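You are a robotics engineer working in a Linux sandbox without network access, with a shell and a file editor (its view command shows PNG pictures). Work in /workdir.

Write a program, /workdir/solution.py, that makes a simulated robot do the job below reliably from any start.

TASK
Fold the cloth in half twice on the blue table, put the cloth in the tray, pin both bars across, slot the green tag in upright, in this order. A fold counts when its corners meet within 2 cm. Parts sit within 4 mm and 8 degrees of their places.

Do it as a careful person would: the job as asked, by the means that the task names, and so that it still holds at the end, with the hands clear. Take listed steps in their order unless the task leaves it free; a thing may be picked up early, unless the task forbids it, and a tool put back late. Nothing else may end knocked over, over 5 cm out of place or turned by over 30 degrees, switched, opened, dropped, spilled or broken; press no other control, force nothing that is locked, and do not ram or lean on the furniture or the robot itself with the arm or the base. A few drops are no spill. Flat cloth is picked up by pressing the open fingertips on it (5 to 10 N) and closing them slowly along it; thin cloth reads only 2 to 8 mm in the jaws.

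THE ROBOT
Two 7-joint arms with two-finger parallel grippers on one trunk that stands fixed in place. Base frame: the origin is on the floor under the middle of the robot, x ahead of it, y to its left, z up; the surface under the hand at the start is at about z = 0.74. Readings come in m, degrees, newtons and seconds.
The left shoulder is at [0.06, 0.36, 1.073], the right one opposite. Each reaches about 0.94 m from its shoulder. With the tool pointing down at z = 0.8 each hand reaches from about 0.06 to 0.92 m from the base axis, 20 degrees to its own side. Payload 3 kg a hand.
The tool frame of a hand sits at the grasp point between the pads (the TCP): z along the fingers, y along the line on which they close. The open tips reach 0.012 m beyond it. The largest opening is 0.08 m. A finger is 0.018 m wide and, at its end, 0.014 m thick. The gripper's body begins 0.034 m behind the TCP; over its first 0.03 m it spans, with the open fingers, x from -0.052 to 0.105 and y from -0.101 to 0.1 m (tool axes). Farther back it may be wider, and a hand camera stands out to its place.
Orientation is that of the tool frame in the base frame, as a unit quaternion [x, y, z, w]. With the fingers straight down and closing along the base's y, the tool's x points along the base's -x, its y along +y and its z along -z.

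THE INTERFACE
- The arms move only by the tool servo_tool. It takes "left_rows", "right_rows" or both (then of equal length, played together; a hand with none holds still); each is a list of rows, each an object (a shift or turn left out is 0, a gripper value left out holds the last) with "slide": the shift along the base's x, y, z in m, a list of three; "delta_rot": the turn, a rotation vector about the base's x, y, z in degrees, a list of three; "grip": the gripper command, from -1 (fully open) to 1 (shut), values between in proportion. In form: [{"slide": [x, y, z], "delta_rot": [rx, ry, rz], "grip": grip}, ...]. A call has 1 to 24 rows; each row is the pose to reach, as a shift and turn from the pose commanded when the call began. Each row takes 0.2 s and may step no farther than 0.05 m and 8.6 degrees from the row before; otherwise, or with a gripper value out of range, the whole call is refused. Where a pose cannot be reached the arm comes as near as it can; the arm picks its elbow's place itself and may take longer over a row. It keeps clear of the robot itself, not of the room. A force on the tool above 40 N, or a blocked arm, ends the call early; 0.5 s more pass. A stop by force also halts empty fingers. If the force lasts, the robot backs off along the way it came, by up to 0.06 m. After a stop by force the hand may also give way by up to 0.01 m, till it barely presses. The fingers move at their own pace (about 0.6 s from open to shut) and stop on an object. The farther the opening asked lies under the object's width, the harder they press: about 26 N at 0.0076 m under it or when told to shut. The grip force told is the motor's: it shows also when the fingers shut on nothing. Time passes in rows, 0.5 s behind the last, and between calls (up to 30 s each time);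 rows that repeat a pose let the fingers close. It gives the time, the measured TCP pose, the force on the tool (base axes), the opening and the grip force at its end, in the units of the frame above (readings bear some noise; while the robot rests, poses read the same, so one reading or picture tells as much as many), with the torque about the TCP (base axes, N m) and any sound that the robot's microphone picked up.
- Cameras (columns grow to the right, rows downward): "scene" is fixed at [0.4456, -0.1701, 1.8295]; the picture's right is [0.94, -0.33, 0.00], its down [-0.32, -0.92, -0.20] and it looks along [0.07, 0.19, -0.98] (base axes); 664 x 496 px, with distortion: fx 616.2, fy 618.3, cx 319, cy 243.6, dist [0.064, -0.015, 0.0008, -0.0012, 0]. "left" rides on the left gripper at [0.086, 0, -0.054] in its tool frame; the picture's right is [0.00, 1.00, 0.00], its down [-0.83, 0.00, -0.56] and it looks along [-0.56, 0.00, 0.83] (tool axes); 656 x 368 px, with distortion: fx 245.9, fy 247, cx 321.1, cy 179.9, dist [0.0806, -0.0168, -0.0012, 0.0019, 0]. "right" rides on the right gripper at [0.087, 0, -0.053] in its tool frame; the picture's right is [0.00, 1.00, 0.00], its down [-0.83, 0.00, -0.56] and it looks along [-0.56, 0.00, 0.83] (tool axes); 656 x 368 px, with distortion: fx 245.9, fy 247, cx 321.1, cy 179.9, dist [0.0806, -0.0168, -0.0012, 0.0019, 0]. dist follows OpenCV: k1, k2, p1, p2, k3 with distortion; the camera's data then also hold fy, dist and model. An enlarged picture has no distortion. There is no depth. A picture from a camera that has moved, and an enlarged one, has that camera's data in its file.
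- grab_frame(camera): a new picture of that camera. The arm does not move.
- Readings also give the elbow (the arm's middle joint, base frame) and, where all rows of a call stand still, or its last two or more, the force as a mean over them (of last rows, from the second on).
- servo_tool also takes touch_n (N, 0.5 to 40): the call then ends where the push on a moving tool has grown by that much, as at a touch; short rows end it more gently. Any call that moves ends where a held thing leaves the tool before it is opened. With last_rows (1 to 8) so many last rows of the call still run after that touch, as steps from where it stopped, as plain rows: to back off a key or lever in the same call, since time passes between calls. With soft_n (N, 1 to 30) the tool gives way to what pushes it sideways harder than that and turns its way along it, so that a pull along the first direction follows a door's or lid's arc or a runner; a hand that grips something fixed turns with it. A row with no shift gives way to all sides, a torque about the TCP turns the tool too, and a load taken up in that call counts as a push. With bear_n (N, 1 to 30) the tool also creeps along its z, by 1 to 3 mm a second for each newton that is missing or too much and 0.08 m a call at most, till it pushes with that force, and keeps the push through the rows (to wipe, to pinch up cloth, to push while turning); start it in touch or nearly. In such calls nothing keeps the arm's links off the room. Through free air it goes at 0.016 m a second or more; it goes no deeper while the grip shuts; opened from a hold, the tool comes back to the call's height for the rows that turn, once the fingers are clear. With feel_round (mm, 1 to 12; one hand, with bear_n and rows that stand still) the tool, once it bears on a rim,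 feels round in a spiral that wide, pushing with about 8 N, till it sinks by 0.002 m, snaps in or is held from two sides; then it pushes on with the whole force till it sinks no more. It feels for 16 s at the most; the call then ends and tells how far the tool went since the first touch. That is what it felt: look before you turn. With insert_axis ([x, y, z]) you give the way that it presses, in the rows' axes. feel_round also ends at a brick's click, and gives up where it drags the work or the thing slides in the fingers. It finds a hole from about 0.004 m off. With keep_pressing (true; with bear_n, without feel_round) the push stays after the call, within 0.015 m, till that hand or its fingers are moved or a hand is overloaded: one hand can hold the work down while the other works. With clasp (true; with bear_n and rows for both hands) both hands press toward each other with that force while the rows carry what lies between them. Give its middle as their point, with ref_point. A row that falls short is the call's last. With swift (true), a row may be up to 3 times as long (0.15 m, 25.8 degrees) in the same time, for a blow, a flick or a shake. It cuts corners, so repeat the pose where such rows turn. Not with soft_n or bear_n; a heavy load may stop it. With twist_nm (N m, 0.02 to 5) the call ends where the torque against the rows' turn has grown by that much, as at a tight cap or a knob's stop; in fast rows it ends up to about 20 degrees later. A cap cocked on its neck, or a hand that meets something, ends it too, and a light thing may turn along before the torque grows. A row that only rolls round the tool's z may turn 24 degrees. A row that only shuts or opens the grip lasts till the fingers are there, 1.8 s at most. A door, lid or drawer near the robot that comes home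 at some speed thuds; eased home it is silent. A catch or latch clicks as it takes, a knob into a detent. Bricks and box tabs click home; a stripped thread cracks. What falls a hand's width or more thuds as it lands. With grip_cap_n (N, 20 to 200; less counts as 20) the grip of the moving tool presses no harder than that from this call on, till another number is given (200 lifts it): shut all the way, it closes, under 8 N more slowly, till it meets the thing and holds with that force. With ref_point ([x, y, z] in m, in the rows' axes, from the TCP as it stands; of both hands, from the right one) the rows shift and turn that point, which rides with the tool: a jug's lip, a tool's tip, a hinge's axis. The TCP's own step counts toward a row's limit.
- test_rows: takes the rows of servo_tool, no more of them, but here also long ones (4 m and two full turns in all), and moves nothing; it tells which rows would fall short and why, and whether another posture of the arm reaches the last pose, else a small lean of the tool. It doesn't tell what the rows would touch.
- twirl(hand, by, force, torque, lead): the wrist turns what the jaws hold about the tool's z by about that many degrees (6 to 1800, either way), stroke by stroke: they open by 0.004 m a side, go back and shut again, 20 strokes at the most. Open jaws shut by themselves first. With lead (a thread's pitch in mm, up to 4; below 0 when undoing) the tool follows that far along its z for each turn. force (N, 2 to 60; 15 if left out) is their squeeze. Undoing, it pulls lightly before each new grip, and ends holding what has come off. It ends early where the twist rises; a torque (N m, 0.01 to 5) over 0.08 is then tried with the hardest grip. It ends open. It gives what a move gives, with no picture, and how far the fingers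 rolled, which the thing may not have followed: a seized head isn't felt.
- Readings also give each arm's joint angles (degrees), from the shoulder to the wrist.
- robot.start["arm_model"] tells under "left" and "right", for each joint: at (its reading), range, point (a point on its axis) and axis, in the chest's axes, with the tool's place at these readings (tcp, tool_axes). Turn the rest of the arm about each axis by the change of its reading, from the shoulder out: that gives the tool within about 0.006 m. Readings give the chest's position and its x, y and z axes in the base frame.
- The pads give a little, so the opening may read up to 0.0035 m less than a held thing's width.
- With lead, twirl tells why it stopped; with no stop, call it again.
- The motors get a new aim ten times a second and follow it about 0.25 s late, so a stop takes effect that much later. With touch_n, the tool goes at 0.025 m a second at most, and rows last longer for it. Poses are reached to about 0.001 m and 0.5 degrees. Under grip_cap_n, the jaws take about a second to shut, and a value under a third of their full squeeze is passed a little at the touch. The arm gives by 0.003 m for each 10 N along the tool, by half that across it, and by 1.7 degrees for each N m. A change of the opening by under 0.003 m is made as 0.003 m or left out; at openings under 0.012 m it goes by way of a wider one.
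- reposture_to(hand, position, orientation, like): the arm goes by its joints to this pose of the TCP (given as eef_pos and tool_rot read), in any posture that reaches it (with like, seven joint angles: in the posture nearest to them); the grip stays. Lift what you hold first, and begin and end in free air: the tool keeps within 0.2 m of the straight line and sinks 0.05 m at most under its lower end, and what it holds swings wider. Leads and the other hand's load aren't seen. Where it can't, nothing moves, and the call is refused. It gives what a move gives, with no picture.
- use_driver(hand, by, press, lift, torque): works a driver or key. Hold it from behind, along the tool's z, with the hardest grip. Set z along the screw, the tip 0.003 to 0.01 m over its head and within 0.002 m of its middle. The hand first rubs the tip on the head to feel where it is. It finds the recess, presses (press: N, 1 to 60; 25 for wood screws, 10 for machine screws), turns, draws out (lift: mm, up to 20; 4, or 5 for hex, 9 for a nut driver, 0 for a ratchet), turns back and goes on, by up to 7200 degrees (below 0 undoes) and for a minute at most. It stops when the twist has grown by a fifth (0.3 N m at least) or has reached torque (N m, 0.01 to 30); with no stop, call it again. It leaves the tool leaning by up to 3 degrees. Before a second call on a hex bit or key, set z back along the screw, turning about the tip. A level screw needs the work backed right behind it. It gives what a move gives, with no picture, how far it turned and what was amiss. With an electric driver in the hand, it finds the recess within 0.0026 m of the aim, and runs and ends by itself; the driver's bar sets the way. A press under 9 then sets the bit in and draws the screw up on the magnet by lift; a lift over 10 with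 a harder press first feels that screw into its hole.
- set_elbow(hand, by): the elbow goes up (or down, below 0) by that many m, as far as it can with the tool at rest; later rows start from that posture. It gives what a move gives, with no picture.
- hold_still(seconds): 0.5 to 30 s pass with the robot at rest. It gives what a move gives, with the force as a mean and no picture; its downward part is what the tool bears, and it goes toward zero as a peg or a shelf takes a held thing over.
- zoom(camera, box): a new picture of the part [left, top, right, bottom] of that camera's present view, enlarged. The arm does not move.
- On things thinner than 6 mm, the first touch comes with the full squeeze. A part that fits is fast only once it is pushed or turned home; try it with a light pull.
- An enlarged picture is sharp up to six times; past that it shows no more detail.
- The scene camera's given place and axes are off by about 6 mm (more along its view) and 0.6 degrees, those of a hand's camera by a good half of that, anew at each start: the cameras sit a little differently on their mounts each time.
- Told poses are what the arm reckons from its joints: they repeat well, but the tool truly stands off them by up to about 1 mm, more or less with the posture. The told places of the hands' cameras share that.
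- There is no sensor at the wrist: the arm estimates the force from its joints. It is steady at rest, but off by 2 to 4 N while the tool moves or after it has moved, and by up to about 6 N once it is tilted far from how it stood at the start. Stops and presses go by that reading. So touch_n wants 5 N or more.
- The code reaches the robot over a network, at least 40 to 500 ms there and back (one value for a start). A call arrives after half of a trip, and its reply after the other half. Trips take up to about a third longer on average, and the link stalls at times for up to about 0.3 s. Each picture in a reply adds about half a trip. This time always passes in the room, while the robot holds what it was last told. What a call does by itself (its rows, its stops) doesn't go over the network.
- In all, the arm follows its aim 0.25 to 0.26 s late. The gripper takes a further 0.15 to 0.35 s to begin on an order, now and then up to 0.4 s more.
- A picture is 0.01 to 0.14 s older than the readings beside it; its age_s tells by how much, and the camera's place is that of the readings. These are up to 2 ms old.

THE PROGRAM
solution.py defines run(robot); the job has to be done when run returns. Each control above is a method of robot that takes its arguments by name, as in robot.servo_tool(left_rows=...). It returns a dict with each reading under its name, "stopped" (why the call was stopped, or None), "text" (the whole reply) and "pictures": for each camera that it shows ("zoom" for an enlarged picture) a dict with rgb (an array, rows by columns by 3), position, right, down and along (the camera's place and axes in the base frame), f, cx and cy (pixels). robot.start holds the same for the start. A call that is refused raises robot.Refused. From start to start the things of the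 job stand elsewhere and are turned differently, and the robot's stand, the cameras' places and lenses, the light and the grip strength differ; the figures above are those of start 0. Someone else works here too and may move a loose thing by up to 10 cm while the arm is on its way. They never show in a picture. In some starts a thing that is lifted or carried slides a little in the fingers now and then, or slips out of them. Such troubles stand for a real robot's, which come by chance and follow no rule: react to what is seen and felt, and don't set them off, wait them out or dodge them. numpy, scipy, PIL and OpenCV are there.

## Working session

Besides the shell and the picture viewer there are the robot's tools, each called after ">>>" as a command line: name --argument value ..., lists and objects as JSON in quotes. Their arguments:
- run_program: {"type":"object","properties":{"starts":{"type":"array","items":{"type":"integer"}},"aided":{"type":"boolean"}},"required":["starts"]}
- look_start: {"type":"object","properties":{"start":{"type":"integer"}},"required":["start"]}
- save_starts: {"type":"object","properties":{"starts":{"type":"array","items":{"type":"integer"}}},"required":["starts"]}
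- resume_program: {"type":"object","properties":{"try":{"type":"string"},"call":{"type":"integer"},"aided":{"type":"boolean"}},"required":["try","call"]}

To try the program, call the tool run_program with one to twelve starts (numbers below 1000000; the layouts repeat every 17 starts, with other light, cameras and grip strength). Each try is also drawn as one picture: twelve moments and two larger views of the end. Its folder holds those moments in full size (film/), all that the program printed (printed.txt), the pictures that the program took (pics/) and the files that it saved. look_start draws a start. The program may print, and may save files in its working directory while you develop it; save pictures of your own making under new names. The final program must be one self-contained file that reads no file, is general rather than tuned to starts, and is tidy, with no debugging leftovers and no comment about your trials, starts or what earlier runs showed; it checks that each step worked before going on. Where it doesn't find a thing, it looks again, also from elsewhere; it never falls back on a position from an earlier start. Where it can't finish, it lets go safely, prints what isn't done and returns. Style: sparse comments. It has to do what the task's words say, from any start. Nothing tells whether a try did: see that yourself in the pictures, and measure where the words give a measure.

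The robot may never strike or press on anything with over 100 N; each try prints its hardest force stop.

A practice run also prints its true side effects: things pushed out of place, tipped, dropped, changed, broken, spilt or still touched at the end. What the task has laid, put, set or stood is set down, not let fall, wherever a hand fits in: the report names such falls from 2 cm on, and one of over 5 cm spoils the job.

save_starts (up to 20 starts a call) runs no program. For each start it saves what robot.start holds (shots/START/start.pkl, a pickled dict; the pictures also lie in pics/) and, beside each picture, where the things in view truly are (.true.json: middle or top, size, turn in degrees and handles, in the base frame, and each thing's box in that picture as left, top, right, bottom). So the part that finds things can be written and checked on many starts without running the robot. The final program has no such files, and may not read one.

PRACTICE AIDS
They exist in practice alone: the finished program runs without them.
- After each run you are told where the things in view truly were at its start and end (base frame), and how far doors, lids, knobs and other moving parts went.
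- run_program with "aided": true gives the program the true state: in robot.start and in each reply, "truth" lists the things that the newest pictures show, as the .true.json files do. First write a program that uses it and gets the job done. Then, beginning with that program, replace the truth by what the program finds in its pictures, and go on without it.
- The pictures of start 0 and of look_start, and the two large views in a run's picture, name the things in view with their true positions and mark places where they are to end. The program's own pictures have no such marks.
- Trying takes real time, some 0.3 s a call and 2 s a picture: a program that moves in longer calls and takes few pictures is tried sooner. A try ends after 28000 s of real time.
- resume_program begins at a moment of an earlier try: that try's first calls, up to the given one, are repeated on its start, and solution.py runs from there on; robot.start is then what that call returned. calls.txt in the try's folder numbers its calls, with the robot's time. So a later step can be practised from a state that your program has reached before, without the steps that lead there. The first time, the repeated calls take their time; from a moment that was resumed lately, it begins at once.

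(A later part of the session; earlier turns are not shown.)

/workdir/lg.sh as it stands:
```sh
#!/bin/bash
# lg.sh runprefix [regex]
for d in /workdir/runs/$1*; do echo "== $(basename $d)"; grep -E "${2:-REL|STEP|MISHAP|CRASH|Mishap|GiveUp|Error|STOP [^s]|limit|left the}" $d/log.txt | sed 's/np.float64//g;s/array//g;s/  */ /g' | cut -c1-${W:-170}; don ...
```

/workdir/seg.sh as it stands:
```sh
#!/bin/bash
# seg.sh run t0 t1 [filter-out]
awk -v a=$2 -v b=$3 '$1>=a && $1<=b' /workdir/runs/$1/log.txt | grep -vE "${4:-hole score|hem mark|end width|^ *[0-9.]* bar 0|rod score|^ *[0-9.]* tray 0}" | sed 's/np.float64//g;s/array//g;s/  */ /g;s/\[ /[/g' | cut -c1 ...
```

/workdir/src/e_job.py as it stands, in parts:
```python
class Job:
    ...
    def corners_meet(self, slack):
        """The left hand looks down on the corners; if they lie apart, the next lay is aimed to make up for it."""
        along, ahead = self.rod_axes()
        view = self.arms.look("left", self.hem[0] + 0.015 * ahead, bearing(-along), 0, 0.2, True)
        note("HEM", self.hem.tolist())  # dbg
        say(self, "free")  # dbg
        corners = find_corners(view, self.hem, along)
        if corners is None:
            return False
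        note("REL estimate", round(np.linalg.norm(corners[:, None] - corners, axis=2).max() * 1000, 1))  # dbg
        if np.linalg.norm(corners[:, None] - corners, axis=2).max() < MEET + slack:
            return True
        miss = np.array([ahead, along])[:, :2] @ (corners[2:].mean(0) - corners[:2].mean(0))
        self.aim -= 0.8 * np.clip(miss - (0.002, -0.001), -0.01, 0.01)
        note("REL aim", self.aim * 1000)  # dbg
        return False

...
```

```bash
cd /workdir && W=130 ./lg.sh 127 "REL (estimate)|MISHAP" | cut -c1-60 | tr '\n' ';' | sed 's/REL estimate/e/g; s/==/\n/g; s/stopped in row//g'; echo; W=130 ./seg.sh 127_start158 90 700 "hole score|^ *[0-9.]* bar 0|rod score|^ *[0-9.]* tray 0|mv |HEM|end width" | cut -c1-110 | tr '\n' ';' | sed 's/REL //g; s/; [0-9.]* pic/ p/g' | cut -c1-2000
```

```text
 127_start156; 99.1 MISHAP lay_out_rod  4 (right hand): the ; 201.3 MISHAP lift_strip  6 (right hand): the ; 281.6 e 11.9; 339.2 e 21.2; 402.2 e 23.5; 462.6 e 18.4; 468.3 e 18.5;
 127_start157; 212.4 e 14.1; 270.5 e 16.0; 276.3 e 15.2; 303.4 MISHAP <lambda> the bar was moved;
 127_start158; 226.8 e 13.4; 288.9 e 27.0; 354.6 e 23.9;
 127_start159; 219.6 e 11.2; 279.7 e 16.4; 285.5 e 16.4;
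 127_start160; 222.6 e 16.1; 283.8 e 17.3; 289.9 e 16.4; 456.9 MISHAP <lambda> the bar did not go onto its pins; 484.7 MISHAP <lambda>  7 (right hand): the he; 495.6 MISHAP no holes; 505.6 MISHAP <lambda> the bar was missed; 512.4 MISHAP no holes; 522.6 MISHAP <lambda> the bar was missed; 529.2 MISHAP no holes; 539.0 MISHAP <lambda> the bar was missed; 546.0 MISHAP no holes; 555.7 MISHAP <lambda> the bar was missed; 562.2 MISHAP no holes; 571.9 MISHAP <lambda> the bar was missed;
 127_start161; 226.2 e 12.0; 283.7 e 18.9; 289.5 e 18.6;
 127_start162; 85.5 MISHAP lay_out_rod the bar was missed; 238.7 e 9.8; 296.2 e 21.2; 355.2 e 14.0; 361.3 e 13.9;
 127_start163; 251.7 e 12.4; 320.4 e 12.5; 327.3 e 15.8;
 127_start164; 223.6 e 13.4; 286.1 e 13.4; 292.1 e 12.5; 324.3 MISHAP <lambda>  3 (right hand): the he;
 108.6 pic 013_r p 014_l p 015_r; 112.7 strip miss [125.9 7.6] yaw 0.8 p 016_r p 017_l p 018_r; 147.2 strip miss [2. 4.6] yaw 1.2 p 019_r; 172.2 in hand [-0.5 0.25 -0. ] p 020_l; 194.2 sag -1.5 p 021_lz p 022_lz; 199.7 leg 193.9 p 023_lz; 206.5 back 197.8 p 024_lz; 213.3 hem mark 0.76; 213.3 hem [[5.0, 198.0], [-3.0, 194.0]] side -5; 219.8 short 0 p 025_lz; 226.8 hem moved 1.0; 226.8 corners [[0.0, 0.0], [-8.0, -4.0], [-0.0, 1.0], [2.0, -12.0]]; 226.8 estimate 13.4 p 026_l p 027_l; 251.3 sag 0.0 p 028_lz p 029_lz; 256.6 leg 195.5 p 030_lz; 262.5 back 194.6 p 031_l; 269.6 tray now [-0.14 -0.02 0. ] p 032_lz; 275.2 hem mark 0.05; 275.2 hem [[-11.0, 192.0], [-11.0, 192.0]] side -12; 282.0 short 2; 287.4 rod in tray [30. -143. 25.] p 033_lz; 288.9 hem moved -1.8; 288.9 corners [[0.0, 0.0], [3.0, -3.0], [10.0, 18.0], [26.0, 7.0]]; 288.9 estimate 27.0; 288.9 aim [-8. -18.] p 034_l; 313.8 sag 29.0 p 035_l; 316.1 sag 2.5 p 036_lz p 037_lz; 321.6 leg 212.1 p 038_lz; 327.8 back 217.0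 p 039_l; 335.0 tray now [-0.45 -1.36 0. ] p 040_lz; 340.1 hem mark 1.02; 340.1 hem [[-21.0, 210.0], [-18.0, 187.0]] side -26; 347.1 short 0; 352.6 rod in tray [-5. -157. 22.] p 041_lz; 354.6 hem moved 1.0; 354.6 corners [[0.0, 0.0], [3.0, -23.0], [-19.0, -15.0], [-3.0, -21.0]]; 354.6 estimate 23.9; 354.6 aim [0. -13.68] p 042_l; 381.2 sag 6.0 p 043_l; 383.5 sag 0.0 p 044_lz p 045_lz; 388.9 leg 167.6 p 046_lz; 393.9 back 165.4 p 047_l; 401.0 tray now [0.05 -0.71 0. ] p 048_lz p 049_lz p 050_lz;
```

```bash
cd /workdir && W=120 ./seg.sh 127_start160 350 470 | sed 's/ J\[[^]]*\]//g' | cut -c1-120
```

```text
 351.2 mv r [823.3 -185. 780.6] w33.4 F[0 0 -2] 
 353.1 mv r [823.8 -184.2 755. ] w33.4 F[1 0 0] 
 354.4 mv r [823.7 -184.2 754.7] w21.6 F[1 0 0] 
 354.4 pic 041_r
 354.4 in hand [2.75 -0.75 0. ]
 356.3 mv r [823.5 -184.5 794.5] w21.6 F[0 0 -1] 
 359.9 mv r [508.8 -189.9 795.1] w21.6 F[2 0 -1] 
 363.2 mv l [546. 296.8 1024. ] w79.6 F[3 1 -1] 
 363.2 pic 042_l
 366.8 mv l [419.3 504.8 1050.5] w79.6 F[3 0 2] 
 367.8 mv r [509.1 -190.5 835.6] w21.6 F[3 1 -3] 
 370.9 mv r [595.5 179.2 835.8] w21.6 F[0 0 -1] 
 370.9 pic 043_r
 370.9 in hand [7. -0.5 0. ]
 372.2 mv r [595.6 174.4 818.3] w21.6 F[0 1 0] 
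 373.2 mv r [595.6 174.4 818.5] w21.6 F[0 0 -1] 
 375.0 mv r [596. 174.1 809.6] w21.6 F[1 -1 2] STOP stopped in row 5 (right hand): the force on t
 376.3 mv r [596. 174.1 809.6] w21.6 F[2 0 1] STOP stopped in row 3 (right hand): the force on th
 376.3 seat [0.48 -0.4 19.1 ]
 377.2 mv r [595.1 174.6 817.3] w21.6 F[2 1 -3] 
 378.2 mv r [596.1 171.6 819. ] w21.6 F[1 1 -3] 
 379.9 mv r [596. 171.4 809.8] w21.6 F[1 1 1] STOP stopped in row 5 (right hand): the force on th
 381.2 mv r [596.6 171.7 809.7] w21.6 F[1 1 0] STOP stopped in row 3 (right hand): the force on t
 381.2 seat [1.08 -2.8 19.2 ]
 382.1 mv r [595.7 171.2 817.5] w21.6 F[1 1 -3] 
 383.2 mv r [595.7 176.8 818.7] w21.6 F[2 -5 0] 
 385.0 mv r [595.9 177.6 809.6] w21.6 F[1 -1 0] STOP stopped in row 6 (right hand): the force on 
 386.2 mv r [596. 177.6 809.6] w21.6 F[1 0 -1] STOP stopped in row 3 (right hand): the force on t
 386.2 seat [0.48 3.1 19.1 ]
 387.1 mv r [595.6 178. 817.5] w21.6 F[1 -2 -2] 
 388.2 mv r [598.1 174.5 818.6] w21.6 F[2 0 0] 
 390.1 mv r [598.8 175.1 809.8] w21.6 F[0 2 -1] STOP stopped in row 6 (right hand): the force on 
 391.4 mv r [598.9 174.8 809.8] w21.6 F[0 2 0] STOP stopped in row 3 (right hand): the force on t
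 391.4 seat [3.38 0.3 19.3 ]
 392.3 mv r [598.6 174.2 817.9] w21.6 F[1 0 -4] 
 393.3 mv r [592.6 174.9 818.9] w21.6 F[1 1 -2] 
 394.9 mv r [592.1 174.4 809.7] w21.6 F[2 1 0] STOP stopped in row 5 (right hand): the force on t
 396.3 mv r [592.5 174.7 809.7] w21.6 F[0 0 0] STOP stopped in row 3 (right hand): the force on t
 396.3 seat [-3.02 0.2 19.2 ]
 397.1 mv r [592.1 174. 817.7] w21.6 F[1 0 -3] 
 398.2 mv r [598.9 171.7 818.2] w21.6 F[0 0 -2] 
 400.0 mv r [599.2 171.9 809.9] w21.6 F[1 1 0] STOP stopped in row 6 (right hand): the force on t
 401.2 mv r [599.2 172.1 809.8] w21.6 F[2 0 -1] STOP stopped in row 3 (right hand): the force on 
 401.2 seat [3.68 -2.4 19.3 ]
 402.1 mv r [598.4 171.6 818.2] w21.6 F[1 0 -3] 
 403.1 mv r [592.4 171.7 818.3] w21.6 F[2 0 0] 
 405.0 mv r [592.7 172. 809.9] w21.6 F[-1 1 0] STOP stopped in row 6 (right hand): the force on t
 406.2 mv r [593.1 172.2 809.9] w21.6 F[1 0 0] STOP stopped in row 3 (right hand): the force on t
 406.2 seat [-2.42 -2.3 19.4 ]
 407.1 mv r [593. 171.8 817.2] w21.6 F[1 1 -2] 
 408.2 mv r [598.1 177.4 819.3] w21.6 F[1 2 -2] 
 409.9 mv r [598.2 177.3 809.5] w21.6 F[1 0 0] STOP stopped in row 5 (right hand): the force on t
 411.1 mv r [598.3 177.3 809.6] w21.6 F[1 0 -1] STOP stopped in row 3 (right hand): the force on 
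 411.1 seat [2.78 2.8 19.1 ]
 412.0 mv r [597.9 177. 817.5] w21.6 F[2 1 -1] 
 413.1 mv r [593.2 178.1 818.7] w21.6 F[2 0 -2] 
 414.8 mv r [593.6 177.6 809.5] w21.6 F[1 1 1] STOP stopped in row 5 (right hand): the force on t
 416.2 mv r [593.6 177.6 809.5] w21.6 F[1 0 0] STOP stopped in row 3 (right hand): the force on t
 416.2 seat [-1.92 3.1 19. ]
 417.1 mv r [593.3 177.2 817.8] w21.6 F[2 2 -1] 
 418.1 mv r [595.6 169.4 819. ] w21.6 F[2 0 -2] 
 419.9 mv r [595.4 169.3 810.3] w21.6 F[1 2 -1] STOP stopped in row 5 (right hand): the force on 
 421.2 mv r [595.6 169.5 810.3] w21.6 F[2 1 -2] STOP stopped in row 4 (right hand): the force on 
 421.2 seat [0.08 -5. 19.8 ]
 422.1 mv r [594.5 168.3 817.9] w21.6 F[2 1 -2] 
 423.1 mv r [596.5 179.7 817.9] w21.6 F[1 -2 -1] 
 424.8 mv r [595.9 180.7 809.4] w21.6 F[1 -1 0] STOP stopped in row 5 (right hand): the force on 
 426.0 mv r [596.4 180.7 809.4] w21.6 F[1 -1 -1] STOP stopped in row 3 (right hand): the force on
 426.0 seat [0.88 6.2 18.9 ]
 427.0 mv r [595.9 181.2 818.2] w21.6 F[1 1 -2] 
 428.1 mv r [599. 168.4 818.4] w21.6 F[1 2 -3] 
 429.7 mv r [599. 168.4 810.6] w21.6 F[1 1 0] STOP stopped in row 5 (right hand): the force on th
 431.0 mv r [599.3 168.7 810.5] w21.6 F[2 0 -1] STOP stopped in row 3 (right hand): the force on 
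 431.0 seat [3.78 -5.8 20. ]
 431.8 mv r [599. 168.2 818. ] w21.6 F[2 0 -2] 
 432.9 mv r [592.2 169.3 818.9] w21.6 F[1 0 -2] 
 434.7 mv r [592.4 169. 810.6] w21.6 F[3 0 -1] STOP stopped in row 6 (right hand): the force on t
 435.9 mv r [592.2 168.7 810.6] w21.6 F[2 0 -2] STOP stopped in row 3 (right hand): the force on 
 435.9 seat [-3.32 -5.8 20.1 ]
 436.8 mv r [591.8 168. 817.8] w21.6 F[2 1 -4] 
 437.9 mv r [599. 180.8 819. ] w21.6 F[0 1 -1] 
 439.7 mv r [598.8 180.7 809.4] w21.6 F[0 1 0] STOP stopped in row 6 (right hand): the force on t
 440.9 mv r [598.9 180.7 809.4] w21.6 F[0 1 0] STOP stopped in row 3 (right hand): the force on t
 440.9 seat [3.38 6.2 18.9 ]
 441.7 mv r [599. 181.1 818.4] w21.6 F[1 0 -1] 
 442.8 mv r [592.2 180. 818.3] w21.6 F[1 -1 -2] 
 444.4 mv r [592.9 180.5 809.6] w21.6 F[0 2 -1] STOP stopped in row 5 (right hand): the force on 
 445.7 mv r [592.7 180.6 809.5] w21.6 F[0 0 0] STOP stopped in row 3 (right hand): the force on t
 445.7 seat [-2.82 6.1 19. ]
 446.8 mv r [591.9 180. 834.9] w21.6 F[2 2 0] 
 449.4 mv r [508.5 -99.6 860.3] w21.6 F[1 0 -1] 
 450.9 mv r [449.1 -174.8 835.2] w21.6 F[1 3 0] 
 452.1 mv r [449.9 -174.9 785. ] w21.6 F[2 0 -1] 
 454.0 mv r [448.7 -175.3 756.3] w21.6 F[2 1 1] 
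 455.3 mv r [448.5 -175.2 755.5] w39.6 F[2 0 -1] 
 456.9 mv r [448.7 -115.2 861.1] w39.6 F[1 2 0] 
 456.9 MISHAP <lambda> the bar did not go onto its pins
 458.4 mv r [448.6 -115. 861.2] w51.6 F[1 2 0] 
 459.2 mv r [448.2 -115.3 879.3] w51.6 F[2 0 -1] 
 462.7 mv r [434.5 -90.3 958.1] w79.6 F[0 2 -3] 
 462.7 pic 044_r
 462.7 grip 0.085 []
 466.6 mv r [449.6 -173.8 825.6] w32.8 F[0 2 -1] 
 468.1 mv r [450. -174.9 781. ] w32.8 F[2 0 -2] 
 469.9 mv r [449.7 -175.2 754.8] w32.8 F[1 2 0] 
```

```bash
cd /workdir; wc -l src/*.py; cat src/e_job.py
```

```text
  147 src/a_base.py
  148 src/b_see.py
  302 src/c_find.py
  168 src/d_arms.py
   80 src/dbg.py
  803 src/e_job.py
   14 src/f_run.py
 1662 total


class Job:
    def __init__(self, robot):
        self.arms = Arms(robot)
        self.corner = self.cloth = self.tray = self.tag = self.rod = self.leg = self.back_tip = self.hem = None
        self.bars = []
        self.offset, self.aim = ROD_GRIP, vec(-0.006, -0.003)
        self.to_do = ["fold the cloth twice", "put it in the tray", "pin both bars", "slot the green tag"]

    def spot(self, x, y, z):
        """A place measured from the table's near right corner."""
        return level(self.corner + vec(x, y, 0), z)

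    def attempt(self, step, *hands, tries=4):
        """Repeats a step till it works; after a mishap the hands let go and draw back."""
        for _ in range(tries):
            try:
                return step()
            except Mishap as mishap:
                trouble = mishap
                note("MISHAP", step.__name__, mishap)  # dbg
                self.arms.let_go(*hands)
                for hand in hands:
                    self.arms.settle(hand)
        raise GiveUp(trouble)

    # Finding things

    def overviews(self, middle):
        """Wide views of the table: the scene camera's first, then the hands'."""
        arms = self.arms
        arms.home(*HANDS)
        yield arms.view("scene")
        for hand, yaw, offset in (("right", 0, -0.1), ("left", 0, 0.15), ("right", 50, 0), ("left", -50, 0)):
            view = arms.look(hand, level(middle + offset * Y, TABLE), yaw, 10, 0.48)
            arms.home(hand)
            yield view

    def survey(self):
        middle = vec(0.6, 0, TABLE)
        for view in self.overviews(middle):
            self.cloth = self.cloth or find_cloth(view, middle - 0.1 * Y, 0.25)
            self.tray = self.tray or find_tray(view, middle + 0.2 * Y, 0.25)
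            green = find_green(view, level(middle + 0.15 * X, TAG_TOP), 0.25)
            self.tag = self.tag if green is None else (green.mean(0), 90)
            if self.cloth and self.tray and self.tag:
                return
        raise GiveUp("the cloth, the tray and the green tag were not all found")

    def calibrate(self, hand):
        """Corrects the hand's camera by three views of the open cloth; gives the last, widest one."""
        arms, side = self.arms, SIDE[hand]
        for _ in range(3):
            middle = self.cloth[0]
            end = middle + side * 0.1 * Y
            views = [arms.look(hand, end, -160 * side, 0, 0.27), arms.look(hand, end, -90 * side, 10, 0.19),
                     arms.look(hand, middle - 0.02 * X, 0, 8, 0.42)]
            self.cloth = find_cloth(views[-1], middle, 0.12) or self.cloth
            mount = find_mount(views, *self.cloth)
            note("mount", hand, mount is not None and (np.degrees(mount[:3]), mount[3:] * 1000))  # dbg
            if mount is not None:
                arms.mount[hand] = mount
                return views[-1]
        raise GiveUp(f"the {hand} camera could not be checked on the cloth")

    def locate_corner(self, view):
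        for yaw, distance in ((0, 0.36), (40, 0.46), (-30, 0.5)):
            self.corner = find_table(view)
            if self.corner is not None:
                return
            view = self.arms.look("right", self.cloth[0] - vec(0.1, 0.15, 0), yaw, 5, distance)
        raise GiveUp("the table's corner is not to be seen")

    def prepare(self):
        self.survey()
        self.calibrate("left")
        self.arms.home("left")
        view = self.calibrate("right")
        self.locate_corner(view)
        self.bars = find_bars(view, self.spot(0.38, 0.2, TABLE), 0.2)
        check(self, "survey")  # dbg

    def locate_tray(self, hand):
        for yaw, distance in ((90, 0.33), (90, 0.42), (30, 0.45)):
            for _ in range(2):
                guess = self.tray[0]
                found = find_tray(self.arms.look(hand, guess, -SIDE[hand] * yaw, 5, distance), guess, 0.13)
                if not found:
                    break
                self.tray = found
                check(self, "tray")  # dbg
                if np.linalg.norm(found[0] - guess) < 0.03:
                    return
        raise GiveUp("the tray is not to be seen")

    def locate_bar(self, guess, yaw=0):
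        """The nearest loose bar's middle and heading, whether its holes face up, and any other one in sight."""
        views = [(guess, yaw, 0.28), (guess, yaw, 0.42), (guess, 60, 0.36),
                 (self.spot(0.25, 0.2, TABLE), 0, 0.45), (self.spot(0.25, 0.5, TABLE), 50, 0.45)]
        doubted = False
        for target, yaw, distance in views:
            for _ in range(3):
                view = self.arms.look("right", target, yaw, 5, distance, width=0.08)
                loose = [bar for bar in find_bars(view, target, 0.2) if gap_to(bar[0], self.tray, TRAY) > 0]
                if not loose:
                    break
                nearest, *others = sorted(loose, key=lambda bar: bar[0][0])
                self.bars = others or [bar for bar in self.bars if gap_to(bar[0], nearest, BAR) > 0.01]
                if np.linalg.norm(nearest[0] - target) < 0.05 and distance < 0.3:
                    bar = refine_bar(view, *nearest)
                    if bar or doubted:
                        check(self, "bar", *(bar or nearest))  # dbg
                        return *(bar or nearest), bool(bar), others
                    note("MISHAP no holes")  # dbg
                    doubted, yaw = True, 45 - yaw
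                target, distance = nearest[0], 0.28
        raise GiveUp("a bar is not to be seen")

    def locate_rod(self):
        """Finds the bar that lies under the cloth by its bare end; False if that shows no hole."""
        middle, course = self.rod
        self.arms.home("left")
        for yaw, distance in ((course, 0.28), (course, 0.36), (course + 40, 0.3)):
            found = find_rod(self.arms.look("right", middle, yaw, 5, distance, width=0.08), middle, course)
            if found:
                self.rod = found
                check(self, "bar", *found)  # dbg
                return True
        return False

    def locate_tag(self, hand, guess):
        """The green tag's place and heading, and whether it stands upright."""
        wide = [(self.spot(0.25, y, TAG_TOP), 0.4) for y in (0.3, 0.5)]
        for target, distance in [(guess, 0.2), (guess, 0.32), *wide]:
            for _ in range(3):
                view = self.arms.look(hand, level(target, TAG_TOP), 0, -5, distance, width=0.08)
                green = find_green(view, level(target, TAG_TOP), 0.25)
                if green is None:
                    break
                place = green.mean(0)
                if distance < 0.3 and np.linalg.norm((place - target)[:2]) < 0.03:
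                    fallen = find_fallen_tag(view, place)
                    if fallen:
                        # Only a tag that lies flat keeps its outline when seen from elsewhere.
                        again = find_fallen_tag(self.arms.look(hand, fallen[0], -50 * SIDE[hand], -5, 0.25), place)
                        fallen = fallen if again and np.linalg.norm(again[0] - fallen[0]) < 0.012 else None
                    found = fallen or find_tag(view, place)
                    note("REL tag", found, bool(fallen), [(t["centre"], t["yaw"], t["tilt"]) for t in truths("green tag")])  # dbg
                    if found:
                        return *found, not fallen
                target, distance = place, 0.2
        raise GiveUp("the green tag is not to be seen")

    def cloth_ends(self, width):
        """Brings each hand over its end of the cloth, which may be rucked up; gives the middles of those ends."""
        arms = self.arms
        for length in CLOTH[1] * vec(1, 0.9, 0.75, 0.75, 0.6):
            middle, yaw = self.cloth
            along = heading(yaw + 90)
            for hand in HANDS:
                arms.rise(hand, 0.85)
            arms.move({hand: (level(middle + SIDE[hand] * 0.15 * along, 0.86), opposed(hand, yaw + 90, 5))
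                       for hand in HANDS}, width=0.08, rest=1)
            views = {hand: arms.view(hand) for hand in HANDS}
            ends = {hand: find_cloth_end(views[hand], middle + SIDE[hand] * length / 2 * along,
                                         SIDE[hand] * along, width) for hand in HANDS}
            check(self, "ends", ends)  # dbg
            if all(end is not None for end in ends.values()):
                self.cloth = (ends["left"] + ends["right"]) / 2, bearing(ends["left"] - ends["right"]) - 90
                return ends
            arms.home("left")
            self.cloth = find_cloth(arms.look("right", middle, 0, 8, 0.42), middle, 0.15, width) or self.cloth
        raise GiveUp("the cloth does not lie as it should")

    # Handling the bars

    def choose_grip(self, middle, course, others, offsets):
        """How far short of a bar's middle the hand can reach it and has room, if anywhere."""
        along, across = heading(course), heading(course + 90)
        tags = self.tag[0] - TAG[0] / 2 * Y + np.outer([0, 0.06], X)
        for offset in offsets:
            point = level(middle - offset * along, BAR_GRIP)
            tips = point + np.outer([-0.023, 0.023], across)
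            room = [gap_to(tags, (point - 0.027 * along, course), (0.19, 0.23)),
                    gap_to(tips, self.tray, TRAY), *(gap_to(tips, bar, BAR) for bar in others)]
            if np.min(room) > 0.008 and stretch("right", point, facing(course, BAR_PITCH)) < STRETCH:
                return offset
        return None

    def way_out(self, middle, course):
        """How far a bar has to go back along itself to be clear of the tags."""
        tip = middle + BAR[0] / 2 * heading(course) - self.tag[0]
        return min(0.24, max(tip[1] + 0.095, 0) / max(heading(course)[1], 0.5)) * (tip[0] > -0.09)

    def draw_bar(self, middle, course):
        """Slides a bar that cannot be gripped into the open, with both fingertips pressed on its end."""
        arms, along, way = self.arms, heading(course), self.way_out(middle, course)
        point = level(middle - 0.095 * along, TABLE + BAR_HEIGHT)
        clear = point - way * along
        beyond = np.linalg.norm((clear - SHOULDER["right"])[:2]) - 0.74
        goal = clear + max(beyond, 0.06 - way, 0) * unit(self.spot(0.2, 0.08, point[2]) - clear)
        far = max(point, clear, key=lambda at: np.linalg.norm(at - SHOULDER["right"])) + 0.01 * X
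        position, turn = leaning("right", far + 0.012 * Z, facing(wrap(course - 90, 180)), far, along, 26)
        position += point - far
        self.bars.insert(0, (middle + goal - point, course))
        arms.go("right", position + 0.08 * Z, turn, width=0.02)
        arms.go("right", position + 0.015 * Z, step=0.02)
        arms.go("right", position - 0.003 * Z, step=0.003, touch_n=6)
        arms.grip(["right"], [None] * 4, bear_n=6)
        if arms.place("right")[2] < position[2] - 0.005:
            raise Mishap("the bar was missed")
        arms.trace(["right"], [clear - point, goal - point], 0.006, bear_n=6)
        arms.rise("right", 0.88)

    def close_on_bar(self, point, turn, width, thickness=BAR[1]):
        arms = self.arms
        arms.rise("right", point[2] + 0.07)
        arms.go("right", point + 0.07 * Z, turn, width=width)
        arms.go("right", point + 0.025 * Z, step=0.015)
        if not arms.lower("right", point):
            raise Mishap("the fingers met something above the bar")
        arms.grip(["right"], [0], grip_cap_n=200)
        if abs(arms.width("right") - thickness) > 0.004:
            raise Mishap("the bar was missed")

    def tip_bar(self, middle, course):
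        """Rights a bar that lies on its side: the jaws centre it, then a fingertip draws its top edge over."""
        arms, across = self.arms, heading(course + 90)
        across *= np.copysign(1, (self.spot(0.2, 0.2, TABLE) - middle) @ across)
        self.bars.insert(0, (middle, course))
        self.close_on_bar(level(middle, BAR_GRIP), facing(course), 0.04, BAR_HEIGHT)
        arms.grip(["right"], [0.04, 0.04])
        arms.trace(["right"], [0.026 * Z, 0.026 * Z - 0.0155 * across], 0.005)
        arms.shift(["right"], -0.012 * Z, step=0.003, touch_n=5)
        arms.trace(["right"], [0.02 * across], 0.0015, bear_n=4)

    def bar_slide(self):
        """How far the held bar lies ahead of its place in the right hand, judged by its near hole."""
        position, turn = self.arms.pose("right")
        frame = turn * facing(0, BAR_PITCH).inv()
        expected = position + frame.apply(vec(self.offset - HOLE, 0, TABLE + BAR_HEIGHT - BAR_GRIP))
        hole = find_hole(self.arms.view("right", fingers=False), expected, frame.apply(X), frame.apply(Y))
        note("in hand", None if hole is None else frame.inv().apply(hole - expected) * 1000)  # dbg
        check(self, "held", "right")  # dbg
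        return np.inf if hole is None else (hole - expected) @ frame.apply(X)

    def set_bar_down(self, middle, course):
        """Carries the held bar low over the table, and lays it with its middle at the given place."""
        arms = self.arms
        position, turn = arms.pose("right")
        point = level(middle - self.offset * heading(course), BAR_GRIP)
        self.bars.insert(0, (level(middle, TABLE + BAR_HEIGHT), course))
        turn = spin(Z, course - yaw_of(turn)) * turn
        arms.go("right", self.spot(0.16, 0.2, max(position[2], 0.86)), turn, step=0.03)
        arms.settle("right", 12)
        arms.go("right", level(point, position[2]), step=0.03)
        arms.go("right", point + 0.03 * Z, step=0.02)
        arms.lower("right", point)
        arms.grip(["right"], [0.04])
        arms.trace(["right"], [0.025 * Z, 0.06 * heading(course) + 0.105 * Z], 0.025)

    def take_bar(self):
        """Lifts a loose bar by its near end and brings it round the tags into the open.

        Gives the slide that the camera reads for a bar that has not slid.
        """
        arms = self.arms
        for _ in range(6):
            guess = min((bar[0] for bar in self.bars), key=lambda at: at[0], default=self.spot(0.38, 0.2, TABLE))
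            middle, course, flat, others = self.locate_bar(guess)
            course = 65 + wrap(course - 65, 180)
            self.offset = self.choose_grip(middle, course, others, (ROD_GRIP, 0.1) if flat else (0,))
            note("grip", self.offset, others)  # dbg
            if self.offset is None:
                self.draw_bar(middle, course)
            elif not flat:
                self.tip_bar(middle, course)
            else:
                break
        else:
            raise GiveUp("a bar lies where it cannot be gripped")
        self.bars.insert(0, (middle, course))
        point = level(middle - self.offset * heading(course), BAR_GRIP)
        self.close_on_bar(point, facing(course, BAR_PITCH), 0.033)
        slide = self.bar_slide()
< truncated lines 296-510 >
... along = heading(course)
        start = level(middle + ((self.cloth[0] - middle) @ along - 0.028) * along, TABLE + 0.035)
        arms.home("left")
        arms.go("right", level(start, 0.88), facing(course, BAR_PITCH), width=0)
        arms.settle("right")
        arms.go("right", start + 0.025 * Z, step=0.02)
        arms.trace(["right"], [-0.025 * Z, -0.025 * Z - 0.039 * along], 0.004)
        arms.rise("right", 0.84)
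        strip(self, "dragged")  # dbg

    def lift_strip(self):
        """Lifts the rod with the strip hanging over it."""
        arms = self.arms
        self.drape_over_rod()
        try:
            self.stroke_fold()
            self.grip_rod()
            self.square_rod()
            arms.go("right", level(arms.place("right"), HANG), step=0.012)
        except Mishap:
            arms.let_go("right")
            self.check_rod()
            raise

    def present_rod(self):
        """Brings the cloth on the rod over the bare table, where the left hand takes the rod's tip."""
        position, turn = self.arms.pose("right")
        self.arms.swing(["right"], position, self.spot(0.09, 0.13, position[2]), 90 - yaw_of(turn), pace=5)
        self.arms.settle("right", 12)
        say(self, "turned")  # dbg
        self.attempt(self.clamp)

    def hang_on_rod(self):
        self.attempt(self.lay_out_rod, "right", tries=6)
        self.attempt(self.lift_strip, *HANDS)
        self.arms.swing(["right"], np.zeros(3), 0.12 * X, 0)
        self.arms.settle("right", 12)

    def trail(self, length, floor, depth):
        """Lands a hanging leg and drags it, sinking by that depth, till its hem lies flat."""
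        ahead = self.rod_axes()[1]
        touch = (floor + length - self.arms.place("right")[2]) * Z
        self.arms.trace(HANDS, touch + np.array([0.009 * Z, 0.04 * ahead - 0.58 * depth * Z, 0.07 * ahead - depth * Z]))

    def lay_front_leg(self, floor):
        arms, (along, ahead) = self.arms, self.rod_axes()
        self.trail(self.leg, floor, 0.019 if self.leg > 0.186 else 0.015)
        say(self, "drag")  # dbg
        for pull in (0.012, 0.03, 0.045):
            arms.trace(HANDS, [pull * ahead, (pull - 0.033) * ahead], 0.01)
            near = level(self.leg_tip(0, 0), floor + 0.001)
            hem = find_hem(arms.zoom("left", near), near, along)
            if hem is not None:
                self.hem = hem + HEM_CREEP * ahead
                return
        raise GiveUp("the hem is not seen where it was laid")

    def lay_back_leg(self, floor):
        """Lands the back leg behind the front one's hem, and trails it nearly up to there."""
        arms, length, hem = self.arms, LEGS - self.leg, self.hem.mean(0)
        position, (along, ahead) = arms.place("right"), self.rod_axes()
        say(self, "hover")  # dbg
        start = ((hem - position) @ ahead - 0.023) * ahead + (floor + length + 0.012 - position[2]) * Z
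        side = np.clip((hem - position) @ along - self.back_tip + self.aim[1], -0.026, 0.02) * along
        note("REL hem", ((self.hem - position) @ np.array([ahead, along]).T * 1000).round().tolist(), "side", round(side @ along * 1000))  # dbg
        arms.trace(HANDS, [start, start + side], 0.01)
        self.trail(length, floor, 0.026)
        say(self, "trailed")  # dbg

    def lay(self, floor, room=np.inf):
        """Lays the hanging cloth down folded; leaning the fold forward draws the upper hem onto the lower one.

        Where the rod has no room to go that far, it draws the hem from higher up and comes back.
        """
        arms, ahead = self.arms, self.rod_axes()[1]
        self.lay_front_leg(floor)
        self.lay_back_leg(floor)
        position = arms.place("right")
        taut = self.hem.mean(0) @ ahead + 1.5 * (0.2665 - self.leg) + self.aim[0] / 2
        short = max(taut - room, 0)
        stations = [(position @ ahead, 0.08), (taut - 0.008 + 0.2 * short, 0.08), (min(taut - 0.008, room), 0.08),
                    (taut - short, 0.068)]
        arms.trace(HANDS, [max(x - position @ ahead, 0) * ahead + (TABLE + z - position[2]) * Z for x, z in stations])
        note("REL short", round(short * 1000))  # dbg
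        arms.shift(HANDS, -0.014 * Z, step=0.005, touch_n=8)
        say(self, "laid")  # dbg
        self.unclamp()

    def corners_meet(self, slack):
        """The left hand looks down on the corners; if they lie apart, the next lay is aimed to make up for it."""
        along, ahead = self.rod_axes()
        view = self.arms.look("left", self.hem[0] + 0.015 * ahead, bearing(-along), 0, 0.2, True)
        note("HEM", self.hem.tolist())  # dbg
        say(self, "free")  # dbg
        corners = find_corners(view, self.hem, along)
        if corners is None:
            return False
        note("REL estimate", round(np.linalg.norm(corners[:, None] - corners, axis=2).max() * 1000, 1))  # dbg
        if np.linalg.norm(corners[:, None] - corners, axis=2).max() < MEET + slack:
            return True
        miss = np.array([ahead, along])[:, :2] @ (corners[2:].mean(0) - corners[:2].mean(0))
        self.aim -= 0.8 * np.clip(miss - (0.002, -0.001), -0.01, 0.01)
        note("REL aim", self.aim * 1000)  # dbg
        return False

    def fold_crosswise(self):
        """Lays the cloth down from the rod, again if its corners do not meet."""
        arms = self.arms
        for slack in SLACKS:
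            self.present_rod()
            arms.swing(HANDS, np.zeros(3), np.clip(0.44 - arms.place("right")[0], -0.04, 0) * X, 0)
            self.lay(TABLE)
            arms.shift(["right"], vec(0.016, 0, -0.025), step=0.012)
            if slack == SLACKS[0]:
                self.aim += RETAKE_SHIFT
            if self.corners_meet(slack):
                return
            arms.home("left")
            self.attempt(self.take_up, "right")
        raise GiveUp("the cloth's corners do not meet")

    def take_up(self):
        """Lifts the folded cloth with the rod short of the fold, so that the front leg hangs longer."""
        arms = self.arms
        if not arms.holds("right"):
            if not self.locate_rod():
                raise GiveUp("the bar under the cloth is not to be seen")
            self.grip_rod()
        position, (along, ahead) = arms.place("right"), self.rod_axes()
        position = level(position + ((self.hem.mean(0) - position) @ ahead + 0.131) * ahead, TABLE + 0.03)
        self.rod = level(position + self.offset * along, TABLE + BAR_HEIGHT), bearing(along)
        arms.go("right", position, step=0.006)
        self.lift_rod(HANG)

    def lift_rod(self, height):
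        """Lifts the rod on a curve back over the corners, which then have least way to slide."""
        arms, (along, ahead) = self.arms, self.rod_axes()
        overhang = (self.hem.mean(0) - arms.place("right")) @ along - EDGE + 0.005
        arms.shift(["right"], np.clip(overhang, -0.02, 0.03) * along, step=0.006)
        say(self, "pushed")  # dbg
        rise = (height - arms.place("right")[2]) * Z
        curve = (0.12, 0), (0.4, 0.05), (0.72, 0.11), (1, 0.13)
        arms.trace(["right"], [share * rise - back * ahead for share, back in curve])

    def lay_in_tray(self):
        arms = self.arms
        for _ in range(3):
            middle, yaw = self.tray
            goal = level(middle + spin(Z, yaw).apply(vec(-0.112, 0.065 - EDGE, 0)), HANG + 0.02)
            arms.swing(HANDS, arms.place("right"), goal, yaw + 90 - yaw_of(arms.turn("right")))
            seen = find_tray(arms.view("left"), middle, 0.13)
            note("REL tray now", seen and (seen[0] - middle) * 1000)  # dbg
            if not seen or np.linalg.norm(seen[0] - middle) < 0.01:
                break
            self.tray = seen
        self.lay(TABLE + 0.004, middle @ self.rod_axes()[1] + PINS[1] - 0.02)
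        note("REL rod in tray", np.round((arms.place("right") - middle) * 1000))  # dbg

    def stow(self):
        """Moves the folded cloth into the tray, again if the corners do not meet there, and draws the rod out."""
        arms = self.arms
        arms.home("left")
        self.attempt(self.take_up, "right")
        self.locate_tray("left")
        for slack in SLACKS:
            self.present_rod()
            self.lay_in_tray()
            if self.corners_meet(slack):
                break
            arms.home("left")
            self.lift_rod(HANG + 0.02)
        else:
            raise GiveUp("the cloth's corners do not meet in the tray")
        arms.shift(["right"], -0.19 * self.rod_axes()[0], step=0.012)
        if not self.corners_meet(0.01):
            raise GiveUp("the fold came apart as the bar was drawn out")
        arms.home("left")

    # Pinning and tagging

    def push_home(self, hand, seat, loose, play):
        """Lowers the held part into its seat; if it lands on a rim, it is tried all round, first along `loose`."""
        arms, height = self.arms, self.arms.place(hand)[2]
        for i, j in sorted(product(range(-2, 3), range(-1, 2)), key=lambda hop: hop[0] ** 2 + 1.5 * hop[1] ** 2):
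            point = seat + 0.003 * (i * loose + j * np.cross(Z, loose))
            arms.rise(hand, height)
            arms.go(hand, level(point, height), rest=1)
            arms.lower(hand, point - 0.002 * Z, 0.003, 6)
            note("seat", (arms.place(hand) - seat) * 1000)  # dbg
            if arms.place(hand)[2] < seat[2] + play:
                return point
        return None

    def pin_bar(self, pins):
        """Sets a loose bar on the pair of pins that stands this far from the tray's middle."""
        arms = self.arms
        still = self.take_bar()
        self.locate_tray("left")
        arms.home("left")
        middle, course = self.tray[0] + pins * heading(self.tray[1]), self.tray[1] + 90
        along, turn = heading(course), facing(course, BAR_PITCH)
        seat = level(middle - self.offset * along, BAR_GRIP + RIM - TABLE)
        arms.go("right", level(arms.place("right"), seat[2] + 0.045), turn)
        arms.go("right", seat + 0.045 * Z, rest=1)
        slide = self.bar_slide() - still
        if abs(slide) < 0.008:
            arms.go("right", seat - slide * along + 0.028 * Z, step=0.01)
            point = self.push_home("right", seat - slide * along, along, 0.004)
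            if point is not None:
                arms.grip(["right"], [0.034, 0.034])
                middle = level(point + (self.offset + slide) * along, RIM)
                if is_pinned(arms.look("right", middle, course - 90, -10, 0.27, width=0.08), middle, course):
                    return
                self.close_on_bar(point, turn, 0.04)
            arms.rise("right", seat[2] + 0.045)
        self.set_bar_down(self.spot(0.1, 0.21, TABLE), 90)
        raise Mishap("the bar did not go onto its pins")

    def pin_bars(self):
        with suppress(Mishap):
            self.set_bar_down(self.spot(0.1, 0.21, TABLE), 90)
        for pins in PINS:
            self.attempt(lambda: self.pin_bar(pins), "right", tries=7)

    def take_standing_tag(self, hand, top, course):
        """Lifts the tag by its faces; gives the hand's shift and turn over a pocket that faces the robot."""
        arms, yaw = self.arms, -90 * SIDE[hand]
        arms.go(hand, top + 0.05 * Z, facing(yaw + wrap(course - 90, 180)), width=0.03)
        arms.lower(hand, level(top, TAG_GRIP), force=6)
        arms.grip([hand], [0.012, 0])
        if not 0.001 < arms.width(hand) < 2 * TAG_THICKNESS:
            raise Mishap("the tag was missed")
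        arms.shift([hand], 0.06 * Z, step=0.008)
        return np.zeros(3), facing(yaw)

    def take_fallen_tag(self, middle, course):
        """Slides the tag into the open, and there takes it by its edges with the hand leaning forward."""
        arms, clearing = self.arms, self.spot(0.15, 0.2, TABLE)
        for _ in range(4):
            if np.linalg.norm(middle - clearing) < 0.05 and abs(course) < 30:
                break
            arms.go("right", middle + 0.1 * Z, facing(90), width=0)
            arms.go("right", middle + 0.03 * Z, step=0.02)
            arms.go("right", middle + 0.005 * Z, step=0.003, touch_n=5)
            arms.grip(["right"], [None] * 4, bear_n=6)
            arms.go("right", level(clearing, arms.place("right")[2]), step=0.006, bear_n=6)
            arms.go("right", arms.place("right"), facing(90 - np.clip(course, -90, 150)), bear_n=6)
            middle, course, _ = self.locate_tag("right", clearing)
        point = middle + 0.023 * heading(course)
        arms.go("right", point + 0.08 * Z, facing(course, 40), width=0.064)
        arms.go("right", point + 0.025 * Z, step=0.02)
        arms.go("right", point + 0.005 * Z, step=0.002, touch_n=5)
        arms.shift(["right"], 0.0015 * Z)
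        arms.grip(["right"], [0.056, 0])
        if abs(arms.width("right") - TAG[0]) > 0.005:
            raise Mishap("the tag was missed")
        height = arms.place("right")[2] - TABLE - TAG_THICKNESS / 2
        arms.go("right", level(point, TAG_GRIP + 0.06), step=0.01)
        return -height * X, facing(0, -50)

    def slot_tag(self):
        arms, stand = self.arms, self.tag[0]
        pocket = self.tray[0] + POCKET * heading(self.tray[1])
        hand = min(HANDS, key=lambda h: max(stretch(h, level(p, TAG_GRIP), facing(0)) for p in (stand, pocket)))
        arms.home(*HANDS)
        self.locate_tray(hand)
        square = spin(Z, self.tray[1])
        pocket = level(self.tray[0] + square.apply(POCKET * X), TAG_GRIP - 0.001)
        place, course, upright = self.locate_tag(hand, stand)
        self.tag = place, course
        if upright:
            shift, turn = self.take_standing_tag(hand, place, course)
        else:
            arms.home(hand)
            hand = "right"
            shift, turn = self.take_fallen_tag(place, course)
        seat, turn, position = pocket + square.apply(shift), square * turn, arms.place(hand)
        arms.go(hand, vec(seat[0] + 0.02, min(position[1], seat[1]), position[2]), turn, step=0.03)
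        arms.go(hand, level(seat, position[2]), step=0.03)
        arms.go(hand, seat + 0.055 * Z, step=0.01, rest=2)
        check(self, "held", hand)  # dbg
        if self.push_home(hand, seat, square.apply(X), 0.025) is None:
            arms.rise(hand, position[2])
            arms.go(hand, self.spot(0.15, 0.25, position[2]))
            raise Mishap("the tag did not go into its pocket")
        arms.grip([hand], [arms.width(hand) + 0.018] * 2)
        place, course, upright = self.locate_tag(hand, pocket)
        self.tag = place, course
        if not upright or np.linalg.norm((place - pocket)[:2]) > 0.007:
            raise Mishap("the tag does not stand in its pocket")

    def work(self):
        self.prepare()
        self.attempt(self.fold_lengthwise, *HANDS)
        self.hang_on_rod()
        self.fold_crosswise()
        self.to_do.pop(0)
        self.stow()
        self.to_do.pop(0)
        self.pin_bars()
        self.to_do.pop(0)
        self.attempt(self.slot_tag, *HANDS, tries=7)
        self.to_do.pop(0)
```

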